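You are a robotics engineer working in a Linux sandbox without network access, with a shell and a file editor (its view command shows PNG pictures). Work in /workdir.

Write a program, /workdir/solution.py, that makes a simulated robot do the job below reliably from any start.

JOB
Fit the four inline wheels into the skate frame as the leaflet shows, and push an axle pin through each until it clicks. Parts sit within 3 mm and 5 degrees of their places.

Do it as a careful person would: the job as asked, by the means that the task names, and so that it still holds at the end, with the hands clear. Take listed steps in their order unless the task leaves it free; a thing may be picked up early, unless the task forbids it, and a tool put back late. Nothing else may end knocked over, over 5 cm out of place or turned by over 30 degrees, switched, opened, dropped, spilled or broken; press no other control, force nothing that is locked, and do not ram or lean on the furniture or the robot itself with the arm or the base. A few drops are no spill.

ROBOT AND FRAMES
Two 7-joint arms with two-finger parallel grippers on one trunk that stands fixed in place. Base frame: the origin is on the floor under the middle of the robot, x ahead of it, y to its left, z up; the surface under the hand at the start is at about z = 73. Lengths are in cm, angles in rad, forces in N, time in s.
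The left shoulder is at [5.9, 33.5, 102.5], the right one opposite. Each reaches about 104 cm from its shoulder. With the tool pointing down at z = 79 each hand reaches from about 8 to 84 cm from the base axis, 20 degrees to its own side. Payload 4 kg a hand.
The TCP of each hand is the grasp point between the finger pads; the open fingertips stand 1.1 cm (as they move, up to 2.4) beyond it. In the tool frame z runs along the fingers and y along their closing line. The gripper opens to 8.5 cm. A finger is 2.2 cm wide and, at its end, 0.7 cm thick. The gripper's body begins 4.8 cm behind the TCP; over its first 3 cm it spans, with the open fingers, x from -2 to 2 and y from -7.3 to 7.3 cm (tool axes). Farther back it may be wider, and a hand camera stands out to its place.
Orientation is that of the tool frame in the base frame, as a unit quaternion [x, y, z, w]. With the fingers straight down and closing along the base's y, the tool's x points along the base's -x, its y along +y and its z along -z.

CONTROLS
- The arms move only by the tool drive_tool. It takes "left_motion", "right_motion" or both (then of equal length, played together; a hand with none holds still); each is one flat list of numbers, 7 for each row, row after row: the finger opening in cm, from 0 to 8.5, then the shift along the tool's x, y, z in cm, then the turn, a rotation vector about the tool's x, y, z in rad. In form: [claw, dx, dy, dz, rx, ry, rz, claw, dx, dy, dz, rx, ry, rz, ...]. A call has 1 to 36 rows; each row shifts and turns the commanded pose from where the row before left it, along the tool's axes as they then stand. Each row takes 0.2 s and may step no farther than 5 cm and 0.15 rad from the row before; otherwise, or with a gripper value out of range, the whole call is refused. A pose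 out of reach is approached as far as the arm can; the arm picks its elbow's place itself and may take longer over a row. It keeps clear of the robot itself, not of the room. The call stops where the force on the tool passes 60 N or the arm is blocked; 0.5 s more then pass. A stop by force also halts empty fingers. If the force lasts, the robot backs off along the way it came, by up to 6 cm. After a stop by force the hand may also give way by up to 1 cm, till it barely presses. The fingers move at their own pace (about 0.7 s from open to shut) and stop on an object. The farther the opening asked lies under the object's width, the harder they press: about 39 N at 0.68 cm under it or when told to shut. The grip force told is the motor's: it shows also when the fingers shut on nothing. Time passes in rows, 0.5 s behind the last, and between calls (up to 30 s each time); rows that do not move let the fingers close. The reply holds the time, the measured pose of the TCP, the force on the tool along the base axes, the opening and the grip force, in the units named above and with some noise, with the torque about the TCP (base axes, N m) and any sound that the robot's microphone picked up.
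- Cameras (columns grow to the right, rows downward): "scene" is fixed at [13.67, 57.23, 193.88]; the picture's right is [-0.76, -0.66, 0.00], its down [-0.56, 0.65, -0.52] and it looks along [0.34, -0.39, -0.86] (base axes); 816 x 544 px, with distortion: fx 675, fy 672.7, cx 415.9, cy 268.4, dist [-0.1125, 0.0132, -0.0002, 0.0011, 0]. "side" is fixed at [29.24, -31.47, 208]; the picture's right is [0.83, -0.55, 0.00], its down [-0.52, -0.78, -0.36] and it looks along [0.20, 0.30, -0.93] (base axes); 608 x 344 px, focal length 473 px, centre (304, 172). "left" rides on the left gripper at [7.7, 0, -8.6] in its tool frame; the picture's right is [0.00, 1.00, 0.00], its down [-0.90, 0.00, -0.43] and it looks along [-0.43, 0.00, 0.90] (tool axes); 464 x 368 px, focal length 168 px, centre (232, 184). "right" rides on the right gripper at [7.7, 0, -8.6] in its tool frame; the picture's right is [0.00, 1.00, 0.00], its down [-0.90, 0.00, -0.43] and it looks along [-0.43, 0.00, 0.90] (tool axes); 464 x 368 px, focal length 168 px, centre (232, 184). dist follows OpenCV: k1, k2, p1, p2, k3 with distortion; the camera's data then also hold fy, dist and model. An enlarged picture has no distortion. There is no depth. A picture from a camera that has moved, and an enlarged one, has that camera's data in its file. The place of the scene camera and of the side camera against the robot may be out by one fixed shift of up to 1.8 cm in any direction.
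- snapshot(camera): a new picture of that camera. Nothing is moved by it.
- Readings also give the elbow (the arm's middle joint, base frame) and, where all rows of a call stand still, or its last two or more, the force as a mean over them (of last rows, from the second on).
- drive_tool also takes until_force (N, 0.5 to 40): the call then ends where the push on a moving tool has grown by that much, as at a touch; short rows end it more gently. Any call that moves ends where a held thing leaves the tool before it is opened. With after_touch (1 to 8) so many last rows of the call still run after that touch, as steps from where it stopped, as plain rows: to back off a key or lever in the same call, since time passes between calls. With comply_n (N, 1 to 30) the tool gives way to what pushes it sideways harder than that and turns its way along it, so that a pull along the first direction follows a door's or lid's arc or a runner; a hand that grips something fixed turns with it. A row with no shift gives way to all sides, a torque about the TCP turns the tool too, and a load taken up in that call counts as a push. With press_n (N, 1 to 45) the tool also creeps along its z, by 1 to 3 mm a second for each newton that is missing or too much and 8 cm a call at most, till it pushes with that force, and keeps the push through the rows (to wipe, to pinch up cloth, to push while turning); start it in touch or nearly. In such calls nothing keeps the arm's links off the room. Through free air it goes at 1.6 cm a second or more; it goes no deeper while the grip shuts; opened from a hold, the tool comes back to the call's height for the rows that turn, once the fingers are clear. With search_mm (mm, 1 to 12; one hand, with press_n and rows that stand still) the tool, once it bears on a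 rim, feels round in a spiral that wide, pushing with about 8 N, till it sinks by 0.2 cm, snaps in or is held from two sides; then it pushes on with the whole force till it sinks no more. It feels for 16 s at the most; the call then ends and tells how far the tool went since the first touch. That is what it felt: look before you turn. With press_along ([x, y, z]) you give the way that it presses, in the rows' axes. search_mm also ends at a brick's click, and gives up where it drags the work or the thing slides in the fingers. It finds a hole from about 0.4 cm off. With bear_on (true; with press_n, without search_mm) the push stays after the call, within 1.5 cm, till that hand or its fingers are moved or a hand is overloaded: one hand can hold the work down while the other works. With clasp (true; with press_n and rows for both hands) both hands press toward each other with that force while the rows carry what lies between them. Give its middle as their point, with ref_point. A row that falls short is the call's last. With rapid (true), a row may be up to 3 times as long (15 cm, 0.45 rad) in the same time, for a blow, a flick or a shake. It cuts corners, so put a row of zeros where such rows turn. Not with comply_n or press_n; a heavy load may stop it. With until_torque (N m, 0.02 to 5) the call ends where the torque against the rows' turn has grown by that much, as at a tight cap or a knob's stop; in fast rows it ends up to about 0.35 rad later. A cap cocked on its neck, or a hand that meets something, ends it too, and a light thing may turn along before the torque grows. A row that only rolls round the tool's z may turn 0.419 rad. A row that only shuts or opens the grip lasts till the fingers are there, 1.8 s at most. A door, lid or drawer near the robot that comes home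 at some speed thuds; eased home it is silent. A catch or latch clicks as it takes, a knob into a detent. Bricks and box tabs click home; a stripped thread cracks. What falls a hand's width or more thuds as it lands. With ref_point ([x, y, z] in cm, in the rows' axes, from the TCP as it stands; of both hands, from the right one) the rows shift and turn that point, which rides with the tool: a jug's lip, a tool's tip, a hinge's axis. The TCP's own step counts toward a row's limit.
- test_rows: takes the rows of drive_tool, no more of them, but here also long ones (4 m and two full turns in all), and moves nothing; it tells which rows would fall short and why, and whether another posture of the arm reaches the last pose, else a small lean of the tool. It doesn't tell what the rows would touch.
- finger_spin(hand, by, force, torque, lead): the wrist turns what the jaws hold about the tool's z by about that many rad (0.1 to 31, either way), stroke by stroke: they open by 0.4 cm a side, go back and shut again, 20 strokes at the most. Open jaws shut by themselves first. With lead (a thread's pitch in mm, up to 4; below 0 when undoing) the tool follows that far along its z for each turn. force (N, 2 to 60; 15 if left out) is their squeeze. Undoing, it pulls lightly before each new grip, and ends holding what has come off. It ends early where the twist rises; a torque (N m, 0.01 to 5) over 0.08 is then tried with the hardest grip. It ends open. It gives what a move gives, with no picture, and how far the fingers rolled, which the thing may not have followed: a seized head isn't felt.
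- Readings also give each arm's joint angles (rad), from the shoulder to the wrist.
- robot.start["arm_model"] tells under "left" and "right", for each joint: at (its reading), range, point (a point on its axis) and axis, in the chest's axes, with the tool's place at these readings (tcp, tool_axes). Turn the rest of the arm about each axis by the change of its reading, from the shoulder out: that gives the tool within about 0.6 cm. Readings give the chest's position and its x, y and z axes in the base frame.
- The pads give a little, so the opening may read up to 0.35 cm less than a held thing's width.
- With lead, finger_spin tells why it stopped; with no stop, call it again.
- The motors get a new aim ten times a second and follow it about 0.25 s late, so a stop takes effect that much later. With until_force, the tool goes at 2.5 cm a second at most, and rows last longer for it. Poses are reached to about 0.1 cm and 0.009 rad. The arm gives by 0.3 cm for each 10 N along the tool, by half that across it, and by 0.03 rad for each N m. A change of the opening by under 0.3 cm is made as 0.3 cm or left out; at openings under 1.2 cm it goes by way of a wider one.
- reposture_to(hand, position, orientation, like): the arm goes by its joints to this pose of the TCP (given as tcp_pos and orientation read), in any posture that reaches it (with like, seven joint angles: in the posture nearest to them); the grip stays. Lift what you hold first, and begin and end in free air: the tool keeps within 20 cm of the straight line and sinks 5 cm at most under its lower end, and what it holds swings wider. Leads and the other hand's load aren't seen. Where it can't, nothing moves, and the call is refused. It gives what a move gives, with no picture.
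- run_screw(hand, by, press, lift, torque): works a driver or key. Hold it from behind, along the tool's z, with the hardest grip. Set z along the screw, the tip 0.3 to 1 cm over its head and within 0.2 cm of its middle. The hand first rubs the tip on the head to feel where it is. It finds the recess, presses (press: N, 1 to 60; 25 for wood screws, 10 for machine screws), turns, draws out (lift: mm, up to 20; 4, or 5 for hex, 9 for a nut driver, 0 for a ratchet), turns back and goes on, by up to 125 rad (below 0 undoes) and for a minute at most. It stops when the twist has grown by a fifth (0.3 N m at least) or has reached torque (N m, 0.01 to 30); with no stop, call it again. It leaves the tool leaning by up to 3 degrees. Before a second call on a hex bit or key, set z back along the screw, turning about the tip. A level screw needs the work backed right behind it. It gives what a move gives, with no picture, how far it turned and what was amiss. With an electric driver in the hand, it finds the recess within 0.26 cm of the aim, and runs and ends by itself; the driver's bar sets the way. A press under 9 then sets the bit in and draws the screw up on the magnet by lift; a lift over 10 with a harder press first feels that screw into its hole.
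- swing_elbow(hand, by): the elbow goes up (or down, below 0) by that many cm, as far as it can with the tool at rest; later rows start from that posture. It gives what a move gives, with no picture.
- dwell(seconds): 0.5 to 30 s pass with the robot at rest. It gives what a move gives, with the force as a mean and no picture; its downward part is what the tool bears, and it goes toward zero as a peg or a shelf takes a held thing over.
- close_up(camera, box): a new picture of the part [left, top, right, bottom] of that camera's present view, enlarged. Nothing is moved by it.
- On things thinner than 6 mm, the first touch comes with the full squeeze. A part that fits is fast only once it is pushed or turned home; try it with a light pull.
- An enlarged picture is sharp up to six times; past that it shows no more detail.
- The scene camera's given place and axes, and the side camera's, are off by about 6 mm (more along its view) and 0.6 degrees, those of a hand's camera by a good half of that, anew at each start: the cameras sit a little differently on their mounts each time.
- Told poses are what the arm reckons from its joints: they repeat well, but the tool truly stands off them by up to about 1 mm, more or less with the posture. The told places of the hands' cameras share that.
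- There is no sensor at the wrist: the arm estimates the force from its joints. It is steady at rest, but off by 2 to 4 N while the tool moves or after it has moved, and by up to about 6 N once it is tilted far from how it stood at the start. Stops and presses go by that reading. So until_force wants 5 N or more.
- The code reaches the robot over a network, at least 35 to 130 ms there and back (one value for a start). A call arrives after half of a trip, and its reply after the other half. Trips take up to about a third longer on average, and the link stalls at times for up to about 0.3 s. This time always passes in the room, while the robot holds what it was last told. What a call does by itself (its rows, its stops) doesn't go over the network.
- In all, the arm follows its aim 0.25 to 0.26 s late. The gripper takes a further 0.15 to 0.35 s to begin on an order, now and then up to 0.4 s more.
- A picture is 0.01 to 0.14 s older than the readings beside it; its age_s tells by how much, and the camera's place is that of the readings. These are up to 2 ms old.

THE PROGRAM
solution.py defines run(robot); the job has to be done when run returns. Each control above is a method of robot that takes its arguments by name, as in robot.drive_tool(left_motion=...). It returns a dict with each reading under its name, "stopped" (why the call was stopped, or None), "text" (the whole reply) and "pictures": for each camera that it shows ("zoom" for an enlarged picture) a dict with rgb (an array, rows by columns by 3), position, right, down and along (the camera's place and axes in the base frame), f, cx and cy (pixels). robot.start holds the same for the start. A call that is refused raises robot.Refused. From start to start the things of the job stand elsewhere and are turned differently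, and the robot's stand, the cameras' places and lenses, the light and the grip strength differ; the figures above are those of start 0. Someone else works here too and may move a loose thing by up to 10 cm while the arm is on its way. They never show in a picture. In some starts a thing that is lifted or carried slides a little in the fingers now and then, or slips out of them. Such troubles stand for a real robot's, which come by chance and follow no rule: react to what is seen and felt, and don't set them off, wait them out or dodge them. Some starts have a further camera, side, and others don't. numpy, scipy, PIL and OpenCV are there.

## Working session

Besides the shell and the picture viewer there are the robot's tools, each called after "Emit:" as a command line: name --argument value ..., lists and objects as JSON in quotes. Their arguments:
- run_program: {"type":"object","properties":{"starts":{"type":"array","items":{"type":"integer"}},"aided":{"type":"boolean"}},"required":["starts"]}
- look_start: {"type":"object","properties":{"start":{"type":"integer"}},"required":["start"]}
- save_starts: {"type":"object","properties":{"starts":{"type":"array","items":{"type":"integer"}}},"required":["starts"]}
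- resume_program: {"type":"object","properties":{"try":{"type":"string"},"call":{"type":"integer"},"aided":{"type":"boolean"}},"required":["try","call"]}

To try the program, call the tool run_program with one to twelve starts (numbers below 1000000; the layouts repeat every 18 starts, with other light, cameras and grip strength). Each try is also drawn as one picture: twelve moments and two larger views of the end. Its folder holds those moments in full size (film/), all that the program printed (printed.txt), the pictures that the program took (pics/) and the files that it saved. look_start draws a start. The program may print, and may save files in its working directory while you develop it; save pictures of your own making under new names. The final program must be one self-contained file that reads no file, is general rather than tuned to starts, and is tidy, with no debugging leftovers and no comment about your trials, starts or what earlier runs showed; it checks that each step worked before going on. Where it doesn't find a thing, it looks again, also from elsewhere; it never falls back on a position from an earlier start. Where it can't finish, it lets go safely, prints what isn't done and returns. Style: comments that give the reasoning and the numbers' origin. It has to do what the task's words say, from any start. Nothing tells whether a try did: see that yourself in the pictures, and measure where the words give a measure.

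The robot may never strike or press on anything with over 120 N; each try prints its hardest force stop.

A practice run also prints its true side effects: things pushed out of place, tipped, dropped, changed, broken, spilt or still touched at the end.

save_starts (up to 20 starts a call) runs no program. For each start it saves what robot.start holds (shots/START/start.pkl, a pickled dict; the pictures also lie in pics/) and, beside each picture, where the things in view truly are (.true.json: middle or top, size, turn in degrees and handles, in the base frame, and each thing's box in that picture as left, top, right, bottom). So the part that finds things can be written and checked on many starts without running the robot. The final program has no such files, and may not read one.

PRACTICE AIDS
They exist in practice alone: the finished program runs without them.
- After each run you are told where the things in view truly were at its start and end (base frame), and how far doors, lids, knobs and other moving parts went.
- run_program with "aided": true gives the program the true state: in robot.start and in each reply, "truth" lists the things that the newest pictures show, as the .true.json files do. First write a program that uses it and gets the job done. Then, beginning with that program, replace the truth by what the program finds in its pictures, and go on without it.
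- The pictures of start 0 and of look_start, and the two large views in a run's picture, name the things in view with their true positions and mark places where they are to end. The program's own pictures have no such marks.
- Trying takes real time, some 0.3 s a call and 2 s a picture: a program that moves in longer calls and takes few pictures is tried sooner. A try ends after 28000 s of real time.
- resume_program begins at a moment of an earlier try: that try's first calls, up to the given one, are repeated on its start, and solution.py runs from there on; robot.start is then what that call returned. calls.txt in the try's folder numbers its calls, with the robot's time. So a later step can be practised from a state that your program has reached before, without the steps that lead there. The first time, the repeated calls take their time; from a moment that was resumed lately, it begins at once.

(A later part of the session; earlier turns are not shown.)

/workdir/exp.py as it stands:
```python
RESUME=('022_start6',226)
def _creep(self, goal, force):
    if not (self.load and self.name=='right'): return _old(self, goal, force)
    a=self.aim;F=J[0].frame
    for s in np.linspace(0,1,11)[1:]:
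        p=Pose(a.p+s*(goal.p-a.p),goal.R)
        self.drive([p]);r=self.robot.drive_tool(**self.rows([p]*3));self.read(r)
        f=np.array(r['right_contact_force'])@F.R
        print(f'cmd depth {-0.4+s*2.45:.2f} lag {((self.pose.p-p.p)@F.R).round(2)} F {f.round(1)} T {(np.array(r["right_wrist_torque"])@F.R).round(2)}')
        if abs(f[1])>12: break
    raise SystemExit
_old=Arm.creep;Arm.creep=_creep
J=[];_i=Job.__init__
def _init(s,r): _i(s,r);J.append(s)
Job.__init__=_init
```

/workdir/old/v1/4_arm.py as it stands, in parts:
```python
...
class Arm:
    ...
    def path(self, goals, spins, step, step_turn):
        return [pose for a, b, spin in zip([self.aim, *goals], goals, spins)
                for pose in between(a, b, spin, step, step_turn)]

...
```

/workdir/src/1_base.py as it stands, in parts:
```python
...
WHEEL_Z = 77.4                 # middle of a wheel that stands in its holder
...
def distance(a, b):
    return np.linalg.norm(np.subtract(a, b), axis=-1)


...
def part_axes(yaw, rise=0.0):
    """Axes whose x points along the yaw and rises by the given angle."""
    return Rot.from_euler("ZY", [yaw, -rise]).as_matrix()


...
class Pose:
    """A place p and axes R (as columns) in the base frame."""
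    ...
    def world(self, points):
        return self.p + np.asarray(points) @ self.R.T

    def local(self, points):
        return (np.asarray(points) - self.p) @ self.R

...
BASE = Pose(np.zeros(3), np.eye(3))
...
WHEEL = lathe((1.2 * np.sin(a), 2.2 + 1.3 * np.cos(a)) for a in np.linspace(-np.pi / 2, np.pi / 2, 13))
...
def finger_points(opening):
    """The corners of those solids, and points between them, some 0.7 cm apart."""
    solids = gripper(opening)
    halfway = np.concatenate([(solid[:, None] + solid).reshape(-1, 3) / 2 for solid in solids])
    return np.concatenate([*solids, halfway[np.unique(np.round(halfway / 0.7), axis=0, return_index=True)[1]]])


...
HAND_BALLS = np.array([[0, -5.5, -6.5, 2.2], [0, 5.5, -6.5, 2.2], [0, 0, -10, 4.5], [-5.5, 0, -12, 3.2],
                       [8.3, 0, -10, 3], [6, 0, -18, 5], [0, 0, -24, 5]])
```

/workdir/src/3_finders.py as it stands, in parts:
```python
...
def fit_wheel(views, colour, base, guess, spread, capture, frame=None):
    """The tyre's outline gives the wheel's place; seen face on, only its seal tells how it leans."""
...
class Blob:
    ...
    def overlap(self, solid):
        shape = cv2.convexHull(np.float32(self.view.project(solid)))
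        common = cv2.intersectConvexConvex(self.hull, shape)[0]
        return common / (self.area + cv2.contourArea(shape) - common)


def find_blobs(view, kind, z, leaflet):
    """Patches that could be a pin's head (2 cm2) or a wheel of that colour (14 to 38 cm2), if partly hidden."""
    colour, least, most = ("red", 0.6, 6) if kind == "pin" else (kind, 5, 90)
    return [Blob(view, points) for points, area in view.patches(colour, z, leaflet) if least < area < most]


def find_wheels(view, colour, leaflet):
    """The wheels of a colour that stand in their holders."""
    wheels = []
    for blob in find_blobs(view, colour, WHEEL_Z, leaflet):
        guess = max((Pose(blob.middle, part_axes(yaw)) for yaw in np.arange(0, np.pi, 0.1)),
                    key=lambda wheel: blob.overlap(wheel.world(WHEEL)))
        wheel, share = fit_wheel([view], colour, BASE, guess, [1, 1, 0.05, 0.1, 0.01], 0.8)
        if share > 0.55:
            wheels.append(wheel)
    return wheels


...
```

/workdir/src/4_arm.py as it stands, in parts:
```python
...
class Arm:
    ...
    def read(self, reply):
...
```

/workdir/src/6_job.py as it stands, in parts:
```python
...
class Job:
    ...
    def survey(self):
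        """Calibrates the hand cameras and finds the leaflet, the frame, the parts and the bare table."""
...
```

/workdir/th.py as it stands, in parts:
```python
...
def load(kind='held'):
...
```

```bash
cd /workdir && sed -n 278,300p src/6_job.py; cat build.sh; ls; ls runs | tail -40
```

```text
        return place if price < trouble(self.frame) - 0.5 else None

    def make_room(self):
        """Slides the frame nearer if the hands could not work on it where it stands."""
        place = self.better_place()
        if not place:
            return
        arm = min((arm for arm in self.arms if not arm.load), key=lambda arm: distance(arm.shoulder, self.frame.p))

        def grips(flip, tilt):
            # Drawn up by 1.3 cm, the soft arm takes most of the frame's weight, so it slides without tipping.
            start, end = (holding(tool_axes(frame.yaw + flip, tilt), np.array([0, 0, 0.4]), frame.p)
                          for frame in (self.frame, place))
            return [start, start.shifted(1.3 * UP), end.shifted(1.3 * UP), end]

        arm.claw = 6.5
        start, *slide = grips(*self.over_frame(arm, grips, EITHER_WAY))
        arm.move(arm.lifted(start))
        if arm.creep(start, 9) > 0.6:
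            raise Trouble("the fingers met something on their way round the frame")
        arm.grip(0)
        if abs(arm.opening - 2 * WALL) < 0.4:
            for goal in slide:
#!/bin/bash
# ./build.sh            clean program
# ./build.sh dev [exp.py]   with the recorder (and an experiment's overrides)
cd /workdir
cat src/*.py > solution.py
[ -n "$2" ] && { echo; echo; cat "$2"; } >> solution.py
[ "$1" = dev ] && cat dev.py >> solution.py
python3 -c "import ast;ast.parse(open('solution.py').read())" && wc -l solution.py
ba.py
ba2.py
bm.py
build.sh
col.py
collect.py
data
dep.py
dep2.py
dep3.py
dev.py
dl.py
exp.py
exp1.py
exp_drop.py
exp_flat.py
exp_paths.py
fg.py
fg2.py
fg3.py
fg4.py
geo.py
grab.py
ld.py
lf.py
lf2.py
lib0.py
mont.py
old
ortho.py
pics
reach.py
rp.py
runs
shots
solution.py
src
start0
summ.py
t2v.py
t_cal.py
t_label.py
t_shape.py
t_shape2.py
tf.py
tf2.py
th.py
th2.py
th3.py
th4.py
th5.py
tp.py
tv.py
v
024_start10
024_start11
024_start2
024_start5
024_start6
024_start8
025_start12
025_start13
025_start14
025_start15
025_start16
025_start17
026_start1
026_start11
026_start13
026_start2
026_start4
026_start7
027_start13
027_start2
027_start7
027_start8
028_start13
028_start14
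028_start2
028_start7
029_start11
029_start2
029_start6
029_start7
030_start0
030_start11
030_start6
030_start7
031_start12
031_start13
031_start16
031_start3
031_start7
031_start9
```

```bash
cd /workdir && ls runs/031_start7 | head; cat runs/031_start7/printed.txt | cut -c1-200 | head -90; cat dev.py
```

```text
calls.txt
film
film.png
log.pkl
pics
printed.txt
solution.py
dropped at [63.7 29.5 91.4]
Trouble: the part has slipped out of the left hand.
Trouble: the fingers met something beside the orange wheel.
Trouble: the fingers met something beside the orange wheel.
Trouble: the fingers met something beside the orange wheel.
Trouble: the fingers met something beside the orange wheel.
Trouble: the fingers met something beside the orange wheel.
Trouble: the fingers met something beside the orange wheel.
dropped at [71.6  4.9 89.8]
Trouble: the part has slipped out of the left hand.
Trouble: the fingers met something beside the orange wheel.
Trouble: the fingers met something beside the orange wheel.
Trouble: the fingers met something beside the orange wheel.
Trouble: the left hand finds no way to its goal.
Trouble: the part has slipped out of the right hand.
dropped at [63.9  3.6 89.2]
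Trouble: the part has slipped out of the right hand.
Trouble: the teal wheel is not where it was seen.
dropped at [ 66.1 -10.   88. ]
Trouble: the part has slipped out of the right hand.
Trouble: the pin stuck at the mouth of its hole.
Trouble: the pin stuck at the mouth of its hole.
All four wheels are in the frame and all four pins have clicked home.
calls 648 pictures 191


# DEV: record all calls; with RESUME=(folder, call) the first calls are answered from that run's log
import pickle, traceback
class _Rec:
    def __init__(self, robot):
        self._r, self.log, self.old = robot, [], []
        self.start, self.Refused = robot.start, robot.Refused
        if 'RESUME' in globals():
            self.start, old = pickle.load(open(f'/workdir/runs/{RESUME[0]}/log.pkl', 'rb'))
            self.old = old[:RESUME[1]]
    def __getattr__(self, name):
        def call(**kw):
            if len(self.log) < len(self.old):
                n, k, r = self.old[len(self.log)]
                assert n == name, f'diverged at {len(self.log) + 1}: {name} vs {n}'
                self.log.append((n, k, r))
                if isinstance(r, str): raise self.Refused(r)
                return r
            try:
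                r = getattr(self._r, name)(**kw)
            except self.Refused as e:
                self.log.append((name, kw, 'REFUSED ' + str(e))); raise
            self.log.append((name, kw, dict(r)))
            return r
        return call
_run = run
def run(robot):
    rec = _Rec(robot)
    try:
        _run(rec)
    except BaseException:
        print(traceback.format_exc()[-1500:])
    finally:
        pickle.dump((dict(rec.start), rec.log), open('log.pkl', 'wb'))
        print('calls', len(rec.log), 'pictures', sum(n in ('snapshot', 'close_up') for n, _, _ in rec.log))
```

```bash
cd /workdir && cat > /tmp/q.py <<'E'
import pickle,sys,numpy as np
from scipy.spatial.transform import Rotation as Rot
start,log=pickle.load(open(sys.argv[1]+'/log.pkl','rb'))
for i,(n,k,r) in enumerate(log):
    if n=='drive_tool' and 'until_force' in k and not isinstance(r,str):
        h='left' if 'left_motion' in k else 'right'
        rows=np.array(k[h+'_motion']).reshape(-1,7)
        R=Rot.from_quat(r[h+'_orientation']).as_matrix()
        print(i,h,'uf',k['until_force'],'claw %.1f'%rows[0,0],'len %.2f'%np.linalg.norm(rows[:,1:4].sum(0)),'tcp',np.round(r[h+'_tcp_pos'],2),'z',np.round(R[:,2],2),'y',np.round(R[:,1],2),'F',r[h+'_contact_force'],str(r['stopped'])[:60])
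E
python3 /tmp/q.py runs/031_start7 | head -24
```

```text
43 left uf 8 claw 5.0 len 4.40 tcp [60.2  40.4  79.66] z [-0.02 -0.   -1.  ] y [-1.   -0.02  0.02] F [-0.1, -0.8, 0.7] None
67 left uf 8 claw 8.5 len 4.40 tcp [68.36 31.12 75.55] z [-0.13 -0.69 -0.71] y [-0.98  0.2  -0.02] F [0.2, -1.3, 1.8] stopped in row 14 (left hand): the force on the tool changed
84 left uf 8 claw 8.5 len 4.40 tcp [68.42 31.06 75.36] z [-0.13 -0.56 -0.82] y [ 0.98 -0.2  -0.01] F [-0.9, 0.1, 1.8] stopped in row 14 (left hand): the force on the tool changed
101 left uf 8 claw 8.5 len 4.40 tcp [68.45 31.02 75.72] z [-0.19 -0.53 -0.82] y [-0.91  0.41 -0.06] F [-2.2, -0.9, 2.8] stopped in row 14 (left hand): the force on the tool changed
118 left uf 8 claw 8.5 len 4.40 tcp [68.51 31.09 75.46] z [-0.07 -0.58 -0.81] y [-0.99  0.13 -0.01] F [0.1, 0.1, 1.6] stopped in row 14 (left hand): the force on the tool changed
136 left uf 8 claw 8.5 len 4.40 tcp [68.44 30.99 75.4 ] z [-0.24 -0.52 -0.82] y [ 0.91 -0.42 -0.  ] F [-1.1, -0.1, 6.8] None
154 left uf 8 claw 8.5 len 4.40 tcp [68.47 30.64 75.29] z [-0.21  0.55 -0.81] y [-0.95 -0.31  0.03] F [-1.1, -1.5, 5.4] None
176 left uf 8 claw 8.5 len 4.40 tcp [68.47 31.01 75.11] z [-0.21 -0.35 -0.91] y [ 0.88 -0.48 -0.01] F [0.3, 0.4, 4.5] None
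200 left uf 8 claw 8.5 len 4.40 tcp [81.05  6.54 76.51] z [ 0.15 -0.69 -0.71] y [-0.98 -0.2  -0.01] F [0.8, 1.0, -0.3] stopped in row 11 (left hand): the force on the tool changed
218 left uf 8 claw 8.5 len 4.40 tcp [80.98  6.54 75.5 ] z [ 0.24 -0.66 -0.71] y [-0.94 -0.33 -0.01] F [0.3, 1.2, -1.0] stopped in row 14 (left hand): the force on the tool changed
235 left uf 8 claw 8.5 len 4.40 tcp [81.02  6.62 75.61] z [ 0.15 -0.69 -0.7 ] y [-0.98 -0.21 -0.01] F [1.3, 0.1, 0.2] stopped in row 14 (left hand): the force on the tool changed
252 left uf 8 claw 8.5 len 4.40 tcp [80.92  6.47 75.08] z [ 0.16 -0.55 -0.82] y [0.96 0.27 0.  ] F [0.2, 2.4, 1.4] None
265 left uf 6 claw 0.0 len 2.00 tcp [48.08  1.78 75.15] z [ 0.04  0.58 -0.82] y [-1.    0.07  0.01] F [-0.5, 0.2, -0.7] None
290 right uf 8 claw 8.5 len 4.40 tcp [48.41  1.8  74.82] z [-0.57  0.45 -0.68] y [ 0.62  0.78 -0.01] F [1.4, 0.3, 0.4] None
313 right uf 8 claw 8.5 len 4.40 tcp [48.03  0.6  74.77] z [-0.58  0.46 -0.68] y [ 0.62  0.78 -0.  ] F [2.2, 1.3, 1.5] None
337 right uf 8 claw 8.5 len 4.40 tcp [ 61.49 -14.87  74.86] z [ 0.1  -0.72 -0.69] y [-0.99 -0.14  0.01] F [-1.8, -3.7, 0.6] None
356 right uf 14 claw 0.0 len 2.40 tcp [71.54  3.72 83.66] z [ 0.24  0.67 -0.7 ] y [-0.93  0.36  0.03] F [-0.6, 1.6, -1.4] None
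373 left uf 8 claw 5.1 len 4.40 tcp [50.68 29.87 79.75] z [-0. -0. -1.] y [-1.   -0.02  0.  ] F [-0.1, -0.3, 0.4] None
384 left uf 14 claw 0.0 len 3.90 tcp [50.78 12.78 84.38] z [ 0.    0.01 -1.  ] y [-0.37 -0.93 -0.01] F [-1.4, -1.7, 0.8] None
399 left uf 8 claw 5.3 len 4.40 tcp [50.66 40.3  79.57] z [-0.03  0.   -1.  ] y [-1.   -0.02  0.03] F [-0.3, -1.8, 0.2] None
410 left uf 14 claw 0.0 len 3.75 tcp [64.74  7.31 84.26] z [-0. -0. -1.] y [-0.38 -0.93  0.  ] F [-0.3, -1.2, -0.8] None
437 left uf 8 claw 8.5 len 4.40 tcp [60.3  30.07 79.62] z [ 0.02  0.01 -1.  ] y [-1.   -0.   -0.02] F [0.6, -1.1, 0.7] None
448 left uf 14 claw 0.0 len 3.75 tcp [57.72 10.02 84.34] z [ 0.01  0.01 -1.  ] y [-0.38 -0.93 -0.01] F [-0.4, -1.0, -0.2] None
465 right uf 8 claw 3.6 len 3.00 tcp [ 58.69 -30.95  76.64] z [-0.01 -0.01 -1.  ] y [-0.53  0.85 -0.  ] F [0.7, -1.5, 1.3] None
```

View /workdir/runs/031_start7/film.png

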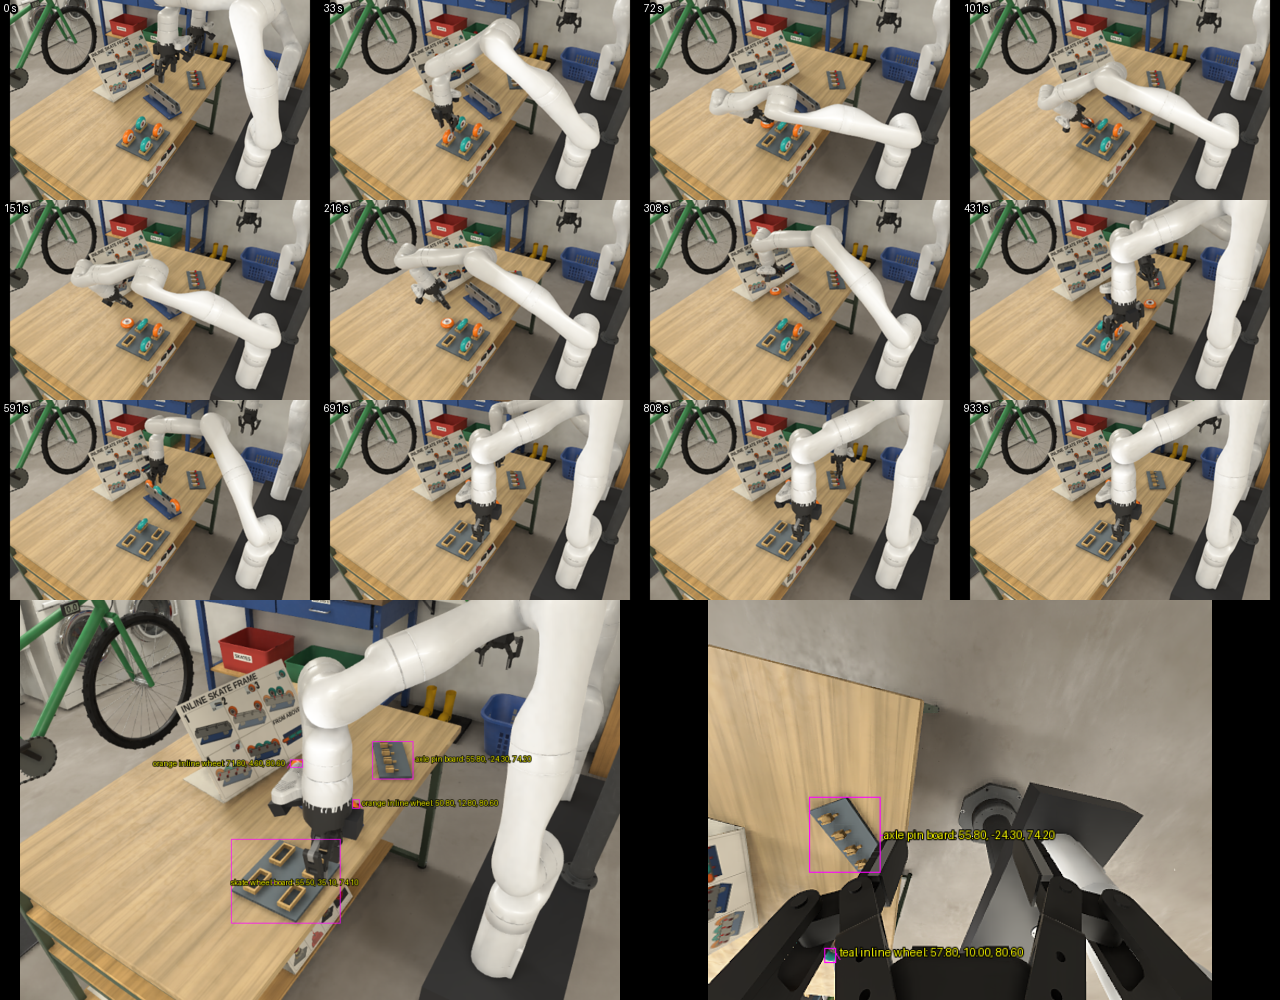

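```bash
cd /workdir && cat > /tmp/q2.py <<'E'
import pickle,sys,numpy as np
sys.path.insert(0,'/workdir')
src=''.join(open(f'/workdir/src/{n}').read() for n in ['1_base.py','2_vision.py','3_finders.py','4_arm.py','5_grips.py','6_job.py'])
exec(src)
start,log=pickle.load(open(sys.argv[1]+'/log.pkl','rb'))
last={}
for i,(n,k,r) in enumerate(log):
    if isinstance(r,str): continue
    if r.get('pictures') and r.get('truth'):
        tr=r['truth']
        if i<70 and i>60: print(str(tr)[:900])
        break_=0
        last=tr
    if i in (67,):
        break
print(type(last)); print(str(last)[:1500])
E
python3 /tmp/q2.py runs/031_start7 | cut -c1-1500 | tail -3
```

```text
<class 'list'>
[{'name': 'skate frame', 'centre': [61.3, 8.7, 77.4], 'size': [27.6, 9.0, 8.8], 'yaw': -21.0, 'tilt': 0, 'foot_top_z': [73.0, 81.7]}, {'name': 'orange inline wheel', 'centre': [60.2, 40.4, 77.4], 'size': [7.0, 7.0, 2.4], 'yaw': -89.0, 'tilt': 90, 'foot_top_z': [73.9, 80.9]}, {'name': 'teal inline wheel', 'centre': [50.6, 40.3, 77.4], 'size': [7.0, 7.0, 2.4], 'yaw': -89.0, 'tilt': 90, 'foot_top_z': [73.9, 80.9]}, {'name': 'teal inline wheel', 'centre': [60.4, 30.0, 77.4], 'size': [7.0, 7.0, 2.4], 'yaw': -89.0, 'tilt': 90, 'foot_top_z': [73.9, 80.9]}, {'name': 'orange inline wheel', 'centre': [50.8, 29.9, 77.4], 'size': [7.0, 7.0, 2.4], 'yaw': -89.0, 'tilt': 90, 'foot_top_z': [73.9, 80.9]}, {'name': 'axle pin', 'centre': [53.0, -17.4, 75.3], 'size': [1.6, 1.6, 4.7], 'yaw': -58.0, 'tilt': 90, 'foot_top_z': [74.5, 76.1]}, {'name': 'axle pin', 'centre': [55.5, -21.5, 75.3], 'size': [1.6, 1.6, 4.7], 'yaw': -58.0, 'tilt': 90, 'foot_top_z': [74.5, 76.1]}, {'name': 'axle pin', 'centre': [58.1, -25.6, 75.3], 'size': [1.6, 1.6, 4.7], 'yaw': -58.0, 'tilt': 90, 'foot_top_z': [74.5, 76.1]}, {'name': 'axle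 pin', 'centre': [60.6, -29.6, 75.3], 'size': [1.6, 1.6, 4.7], 'yaw': -58.0, 'tilt': 90, 'foot_top_z': [74.5, 76.1]}, {'name': 'skate wheel board', 'centre': [55.5, 35.1, 74.1], 'size': [20.0, 18.0, 2.2], 'yaw': -89.0, 'tilt': 0, 'foot_top_z': [73.0, 75.2]}, {'name': 'axle pin board', 'centre': [55.8, -24.1, 74.2], 'size': [20.0, 10.0, 2.4], 'yaw': -58.0, 'tilt': 0, 'foot_top_z': [73.0, 75
```

```bash
cd /workdir && cat > /tmp/q2.py <<'E'
import pickle,sys,numpy as np
src=''.join(open(f'/workdir/src/{n}').read() for n in ['1_base.py','2_vision.py','3_finders.py','4_arm.py','5_grips.py','6_job.py'])
exec(src)
start,log=pickle.load(open(sys.argv[1]+'/log.pkl','rb'))
for i,(n,k,r) in enumerate(log):
    if isinstance(r,str): continue
    if n=='drive_tool' and k.get('until_force')==8:
        h='left' if 'left_motion' in k else 'right'
        rows=np.array(k[h+'_motion']).reshape(-1,7)
        if rows[0,0]<8.4: continue
        T=Pose(r[h+'_tcp_pos'],Rot.from_quat(r[h+'_orientation']).as_matrix())
        p0=log[i-1][2][h+'_tcp_pos']
        ws=[t for t in r.get('truth',[]) if 'wheel' in t['name'] and 'board' not in t['name']]
        w=min(ws,key=lambda t:distance(t['centre'],T.p))
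        pts=T.world(finger_points(8.5))
        print(i,'went %.2f'%distance(p0,T.p),'w',w['centre'],'tilt',w['tilt'],'loc',np.round(T.local(w['centre']),2),'low %.2f'%(pts[:,2].min()-73),'F',r[h+'_contact_force'],'M',r[h+'_wrist_torque'],'J',np.round(r[h+'_joint angles'],2)[3:], 'elb',r[h+'_elbow'][2])
E
python3 /tmp/q2.py runs/031_start7 | cut -c1-260; python3 - <<'E'
import pickle
start,log=pickle.load(open('/workdir/runs/031_start7/log.pkl','rb'))
print(log[67][2]['text'][:700]); print(log[200][2]['text'][:700])
E
```

```text
t: 76.8
left_tcp_pos: [68.36, 31.12, 75.55]
left_orientation: [-0.583, 0.718, -0.247, -0.288]
left_contact_force: [0.2, -1.3, 1.8]
left_wrist_torque: [0.28, 0.1, -0.26]
left_opening: 8.53
left_grasp_force: 0.0
left_joint angles: [-0.443, 1.414, -0.592, 0.674, -0.119, 1.445, 2.042]
left_elbow: [43.21, 51.38, 109.39]
right_tcp_pos: [34.91, -50.0, 101.99]
right_orientation: [0.557, 0.831, -0.001, 0.001]
right_contact_force: [-0.4, -0.9, -2.0]
right_wrist_torque: [0.14, -0.05, -0.01]
right_opening: 8.53
right_grasp_force: 0.1
right_joint angles: [-0.874, 0.119, -0.38, 1.831, 0.049, 1.199, 2.438]
right_elbow: [8.6, -37.01, 144.29]
left joints allow a turn about the tool's z of: [1.222, -5.411]
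ch
t: 266.3
left_tcp_pos: [81.05, 6.54, 76.51]
left_orientation: [0.717, -0.585, 0.296, 0.236]
left_contact_force: [0.8, 1.0, -0.3]
left_wrist_torque: [-0.05, 0.06, -0.19]
left_opening: 8.48
left_grasp_force: 0.0
left_joint angles: [-0.01, 1.414, -0.375, 0.55, -0.449, 1.035, 1.555]
left_elbow: [47.51, 33.99, 109.3]
right_tcp_pos: [34.92, -50.0, 101.98]
right_orientation: [0.557, 0.831, -0.001, 0.001]
right_contact_force: [-0.1, -1.7, -1.5]
right_wrist_torque: [0.23, 0.03, 0.05]
right_opening: 8.53
right_grasp_force: 0.0
right_joint angles: [-0.873, 0.119, -0.377, 1.833, 0.049, 1.199, 2.44]
right_elbow: [8.6, -37.01, 144.29]
left joints allow a turn about the tool's z of: [1.571, -4.712]
chest pTraceback (most recent call last):
  File "/tmp/q2.py", line 14, in <module>
    w=min(ws,key=lambda t:distance(t['centre'],T.p))
ValueError: min() iterable argument is empty
```

```bash
cd /workdir && cat > /tmp/q2.py <<'E'
import pickle,sys,numpy as np
src=''.join(open(f'/workdir/src/{n}').read() for n in ['1_base.py','2_vision.py','3_finders.py','4_arm.py','5_grips.py','6_job.py'])
exec(src)
start,log=pickle.load(open(sys.argv[1]+'/log.pkl','rb'))
tr=[]
for i,(n,k,r) in enumerate(log):
    if isinstance(r,str): continue
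    if r.get('pictures') and r.get('truth'): tr=r['truth']
    if n=='drive_tool' and k.get('until_force')==8:
        h='left' if 'left_motion' in k else 'right'
        rows=np.array(k[h+'_motion']).reshape(-1,7)
        if rows[0,0]<8.4: continue
        T=Pose(r[h+'_tcp_pos'],Rot.from_quat(r[h+'_orientation']).as_matrix())
        p0=log[i-1][2][h+'_tcp_pos']
        ws=[t for t in tr if 'wheel' in t['name'] and 'board' not in t['name']]
        if not ws: continue
        w=min(ws,key=lambda t:distance(t['centre'],T.p))
        pts=T.world(finger_points(8.5))
        balls=(T.world(HAND_BALLS[:,:3])[:,2]-HAND_BALLS[:,3]).min()
        print(i,'went %.2f'%distance(p0,T.p),'w',w['centre'],w['tilt'],'loc',np.round(T.local(w['centre']),2),'low %.2f %.1f'%(pts[:,2].min()-73,balls-73),'camz %.2f'%T.R[2,0],'F',r[h+'_contact_force'],'M',r[h+'_wrist_torque'],'J',np.round(r[h+'_joint angles'],2)[1])
E
python3 /tmp/q2.py runs/031_start7 | cut -c1-260
```

```text
67 went 3.77 w [60.4, 30.0, 77.4] 90 loc [3.3  7.55 0.46] low 1.10 4.0 camz 0.70 F [0.2, -1.3, 1.8] M [0.28, 0.1, -0.26] J 1.41
84 went 3.99 w [60.4, 30.0, 77.4] 90 loc [-3.3  -7.66 -0.08] low 0.95 2.9 camz -0.57 F [-0.9, 0.1, 1.8] M [0.31, -0.22, 0.07] J 1.26
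101 went 3.63 w [60.4, 30.0, 77.4] 90 loc [4.71 6.78 0.67] low 1.08 5.5 camz 0.56 F [-2.2, -0.9, 2.8] M [0.38, -0.3, 0.06] J 1.37
118 went 3.86 w [60.4, 30.0, 77.4] 90 loc [ 2.89  7.89 -0.37] low 1.08 5.5 camz 0.58 F [0.1, 0.1, 1.6] M [0.3, 0.04, -0.02] J 1.29
136 went 3.95 w [60.4, 30.0, 77.4] 90 loc [-4.63 -6.9   0.81] low 1.04 2.9 camz -0.57 F [-1.1, -0.1, 6.8] M [0.41, 0.15, -0.08] J 1.38
154 went 4.03 w [60.4, 30.0, 77.4] 90 loc [-2.67  7.92 -0.38] low 0.80 2.5 camz -0.59 F [-1.1, -1.5, 5.4] M [0.01, 0.06, -0.22] J 1.4
176 went 4.18 w [60.4, 30.0, 77.4] 90 loc [-5.23 -6.64 -0.08] low 0.74 4.8 camz -0.41 F [0.3, 0.4, 4.5] M [0.25, -0.06, -0.13] J 1.27
200 went 2.83 w [81.0, 6.3, 74.2] 180 loc [-1.46  0.12  1.8 ] low 2.11 5.0 camz 0.70 F [0.8, 1.0, -0.3] M [-0.05, 0.06, -0.19] J 1.41
218 went 3.86 w [81.0, 6.3, 74.2] 180 loc [-0.75  0.07  1.09] low 1.09 4.0 camz 0.70 F [0.3, 1.2, -1.0] M [0.04, -0.01, -0.07] J 1.34
235 went 3.74 w [81.0, 6.3, 74.2] 180 loc [-0.78  0.09  1.21] low 1.22 4.0 camz 0.71 F [1.3, 0.1, 0.2] M [0.18, 0.05, -0.17] J 1.41
252 went 4.33 w [81.0, 6.3, 74.2] 180 loc [0.36 0.03 0.83] low 0.72 2.5 camz -0.58 F [0.2, 2.4, 1.4] M [-0.19, -0.02, -0.33] J 1.37
290 went 4.50 w [48.1, 2.0, 74.2] 180 loc [-0.2  -0.03  0.69] low 0.43 2.8 camz 0.73 F [1.4, 0.3, 0.4] M [0.02, 0.13, 0.17] J 1.36
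313 went 4.44 w [48.1, 2.0, 74.2] 180 loc [0.13 1.14 0.98] low 0.40 2.6 camz 0.74 F [2.2, 1.3, 1.5] M [0.0, 0.14, 0.38] J 1.38
337 went 4.43 w [48.1, 2.0, 74.2] 180 loc [-13.33  10.92 -12.93] low 0.47 2.9 camz 0.72 F [-1.8, -3.7, 0.6] M [0.48, -0.16, 0.3] J 1.35
437 went 4.41 w [59.3, 30.0, 77.2] 117 loc [0.1  1.04 2.4 ] low 5.41 10.8 camz -0.01 F [0.6, -1.1, 0.7] M [0.2, 0.05, -0.1] J 0.82
```

```bash
cd /workdir && cat > /tmp/q3.py <<'E'
import pickle,sys,glob,numpy as np
for d in sorted(glob.glob('runs/02[6-9]_*')+glob.glob('runs/03*')):
    t=open(d+'/printed.txt').read().splitlines()
    dr=[l[11:] for l in t if l.startswith('dropped at')]
    try: start,log=pickle.load(open(d+'/log.pkl','rb'))
    except Exception as e: continue
    rel=[]
    for i,(n,k,r) in enumerate(log):
        if isinstance(r,str): continue
        if n=='drive_tool' and k.get('until_force')==14:
            h='left' if 'left_motion' in k else 'right'
            if r[h+'_opening']>6: rel.append((round(r[h+'_tcp_pos'][2],1),str(log[i+1][2].get('heard'))))
    print(d[5:],[round(float(x.strip('[]').split()[2])) for x in dr],rel,[l[:22] for l in t if l.startswith(('All','Not'))])
E
python3 /tmp/q3.py
```

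```text
026_start1 [91, 89, 88, 88, 88, 82] [(83.4, 'None')] ['All four wheels are in']
026_start11 [88, 88, 88, 88] [] ['All four wheels are in']
026_start13 [91, 82] [] ['Not done: 4 wheels are']
026_start2 [91, 90] [] ['Not done: 3 wheels are']
026_start4 [91, 91, 88, 83, 88, 88] [(84.2, 'None')] ['All four wheels are in']
026_start7 [91, 89] [] ['Not done: 4 wheels are']
027_start13 [] [] ['All four wheels are in']
027_start2 [] [] ['All four wheels are in']
027_start7 [] [] ['All four wheels are in']
027_start8 [] [] ['All four wheels are in']
028_start13 [] [(77.9, 'None'), (77.9, 'None')] ['All four wheels are in']
028_start14 [] [(83.7, 'None'), (78.0, 'None')] ['All four wheels are in']
028_start2 [] [(77.8, 'None'), (78.0, 'None')] ['Not done: 0 wheels are']
028_start7 [] [] ['Not done: 4 wheels are']
029_start11 [] [(83.6, 'None'), (77.9, 'None')] ['All four wheels are in']
029_start2 [] [(77.9, 'None'), (77.9, 'None')] ['All four wheels are in']
029_start6 [] [] ['Not done: 3 wheels are']
029_start7 [] [] ['Not done: 4 wheels are']
030_start0 [] [(77.7, 'None')] ['Not done: 1 wheels are']
030_start11 [] [(77.7, 'None'), (77.8, 'None')] ['All four wheels are in']
030_start6 [] [(77.8, 'None'), (77.9, 'None')] ['All four wheels are in']
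030_start7 [] [(83.7, 'None')] ['Not done: 2 wheels are']
031_start12 [88, 91, 88, 88] [] ['All four wheels are in']
031_start13 [89, 91, 88] [(84.3, 'None')] ['Not done: 0 wheels are']
031_start16 [91, 91, 90, 90] [] ['Not done: 3 wheels are']
031_start3 [88, 89, 88, 88] [(84.2, 'None')] ['All four wheels are in']
031_start7 [91, 90, 89, 88] [(83.7, 'None')] ['All four wheels are in']
031_start9 [91, 88, 90, 88] [(83.8, 'None')] ['All four wheels are in']
```

```bash
cd /workdir && cat > /tmp/q4.py <<'E'
import pickle,sys,numpy as np
src=''.join(open(f'/workdir/src/{n}').read() for n in ['1_base.py','2_vision.py','3_finders.py','4_arm.py','5_grips.py','6_job.py'])
exec(src)
start,log=pickle.load(open(sys.argv[1]+'/log.pkl','rb'))
class R:
    class Refused(Exception): pass
    def __init__(s): s.start=start; s.i=0
    def __getattr__(s,name):
        def call(**kw):
            n,k,r=log[s.i]; s.i+=1
            assert n==name,(n,name)
            return r
        return call
_fw=find_wheels
def find_wheels(view,colour,leaflet):
    for blob in find_blobs(view,colour,WHEEL_Z,leaflet):
        guess = max((Pose(blob.middle, part_axes(yaw)) for yaw in np.arange(0, np.pi, 0.1)),key=lambda wheel: blob.overlap(wheel.world(WHEEL)))
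        wheel, share = fit_wheel([view], colour, BASE, guess, [1, 1, 0.05, 0.1, 0.01], 0.8)
        print(colour,np.round(blob.middle,1),np.round(wheel.p,1),round(share,2))
    cv2.imwrite('/workdir/v/sv.png',cv2.resize(np.uint8(view.rgb.clip(0,255))[...,::-1],None,fx=2,fy=2))
    return _fw(view,colour,leaflet)
j=Job(R()); j.survey()
E
python3 /tmp/q4.py runs/031_start7
```

```text
orange [60.3 40.3 77.4] [60.1 40.1 77.4] 0.54
orange [50.8 29.8 77.4] [50.9 29.8 77.5] 0.82
teal [60.8 30.2 77.4] [60.4 30.1 77.4] 0.68
teal [50.9 40.4 77.4] [50.8 40.1 77.4] 0.81
```

View /workdir/v/sv.png

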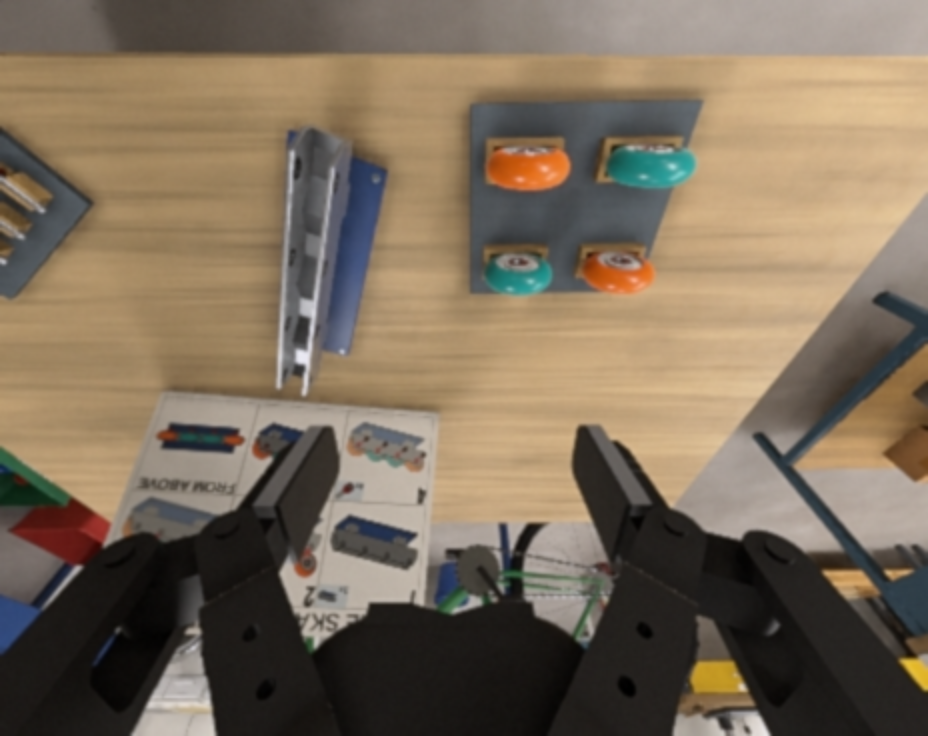

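```bash
cd /workdir && for d in runs/024_* runs/025_* runs/031_start{3,7,9} runs/030_start0 runs/026_start{1,4}; do echo -n "${d#runs/}: "; python3 /tmp/q4.py $d 2>&1 | awk '{printf "%s ", $NF}'; echo; done
```

```text
024_start10: 0.62 0.69 0.66 0.68 
024_start11: 0.54 0.61 0.69 0.71 
024_start2: 0.61 0.68 0.66 0.68 
024_start5: 0.61 0.61 0.68 0.78 
024_start6: 0.66 0.66 0.64 0.71 
024_start8: 0.98 0.63 0.66 0.99 
025_start12: 0.62 0.68 0.71 0.61 
025_start13: 0.67 0.89 0.64 0.88 
025_start14: 0.57 0.84 0.66 0.93 
025_start15: 0.66 0.79 0.68 0.97 
025_start16: 0.64 0.81 0.67 0.94 
025_start17: 0.68 0.69 0.7 0.71 
031_start3: 0.58 0.7 0.68 0.71 
031_start7: 0.54 0.82 0.68 0.81 
031_start9: 0.65 0.88 0.65 0.93 
030_start0: 0.59 0.64 0.71 0.65 
026_start1: 0.64 0.83 0.68 0.83 
026_start4: 0.71 0.89 0.69 0.97 
```

```bash
cd /workdir && python3 - <<'E'
p='src/3_finders.py'; s=open(p).read()
old="        if share > 0.55:\n            wheels.append(wheel)"
new="        if share > 0.4:     # the holder hides up to a third of the outline\n            wheels.append(wheel)"
assert old in s; open(p,'w').write(s.replace(old,new))
E
./build.sh dev; grep -c "dropped at" solution.py; df -h /workdir | tail -1
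```

```text
1611 solution.py
0
/dev/vda        252G  9.6G   72G  12% /
```

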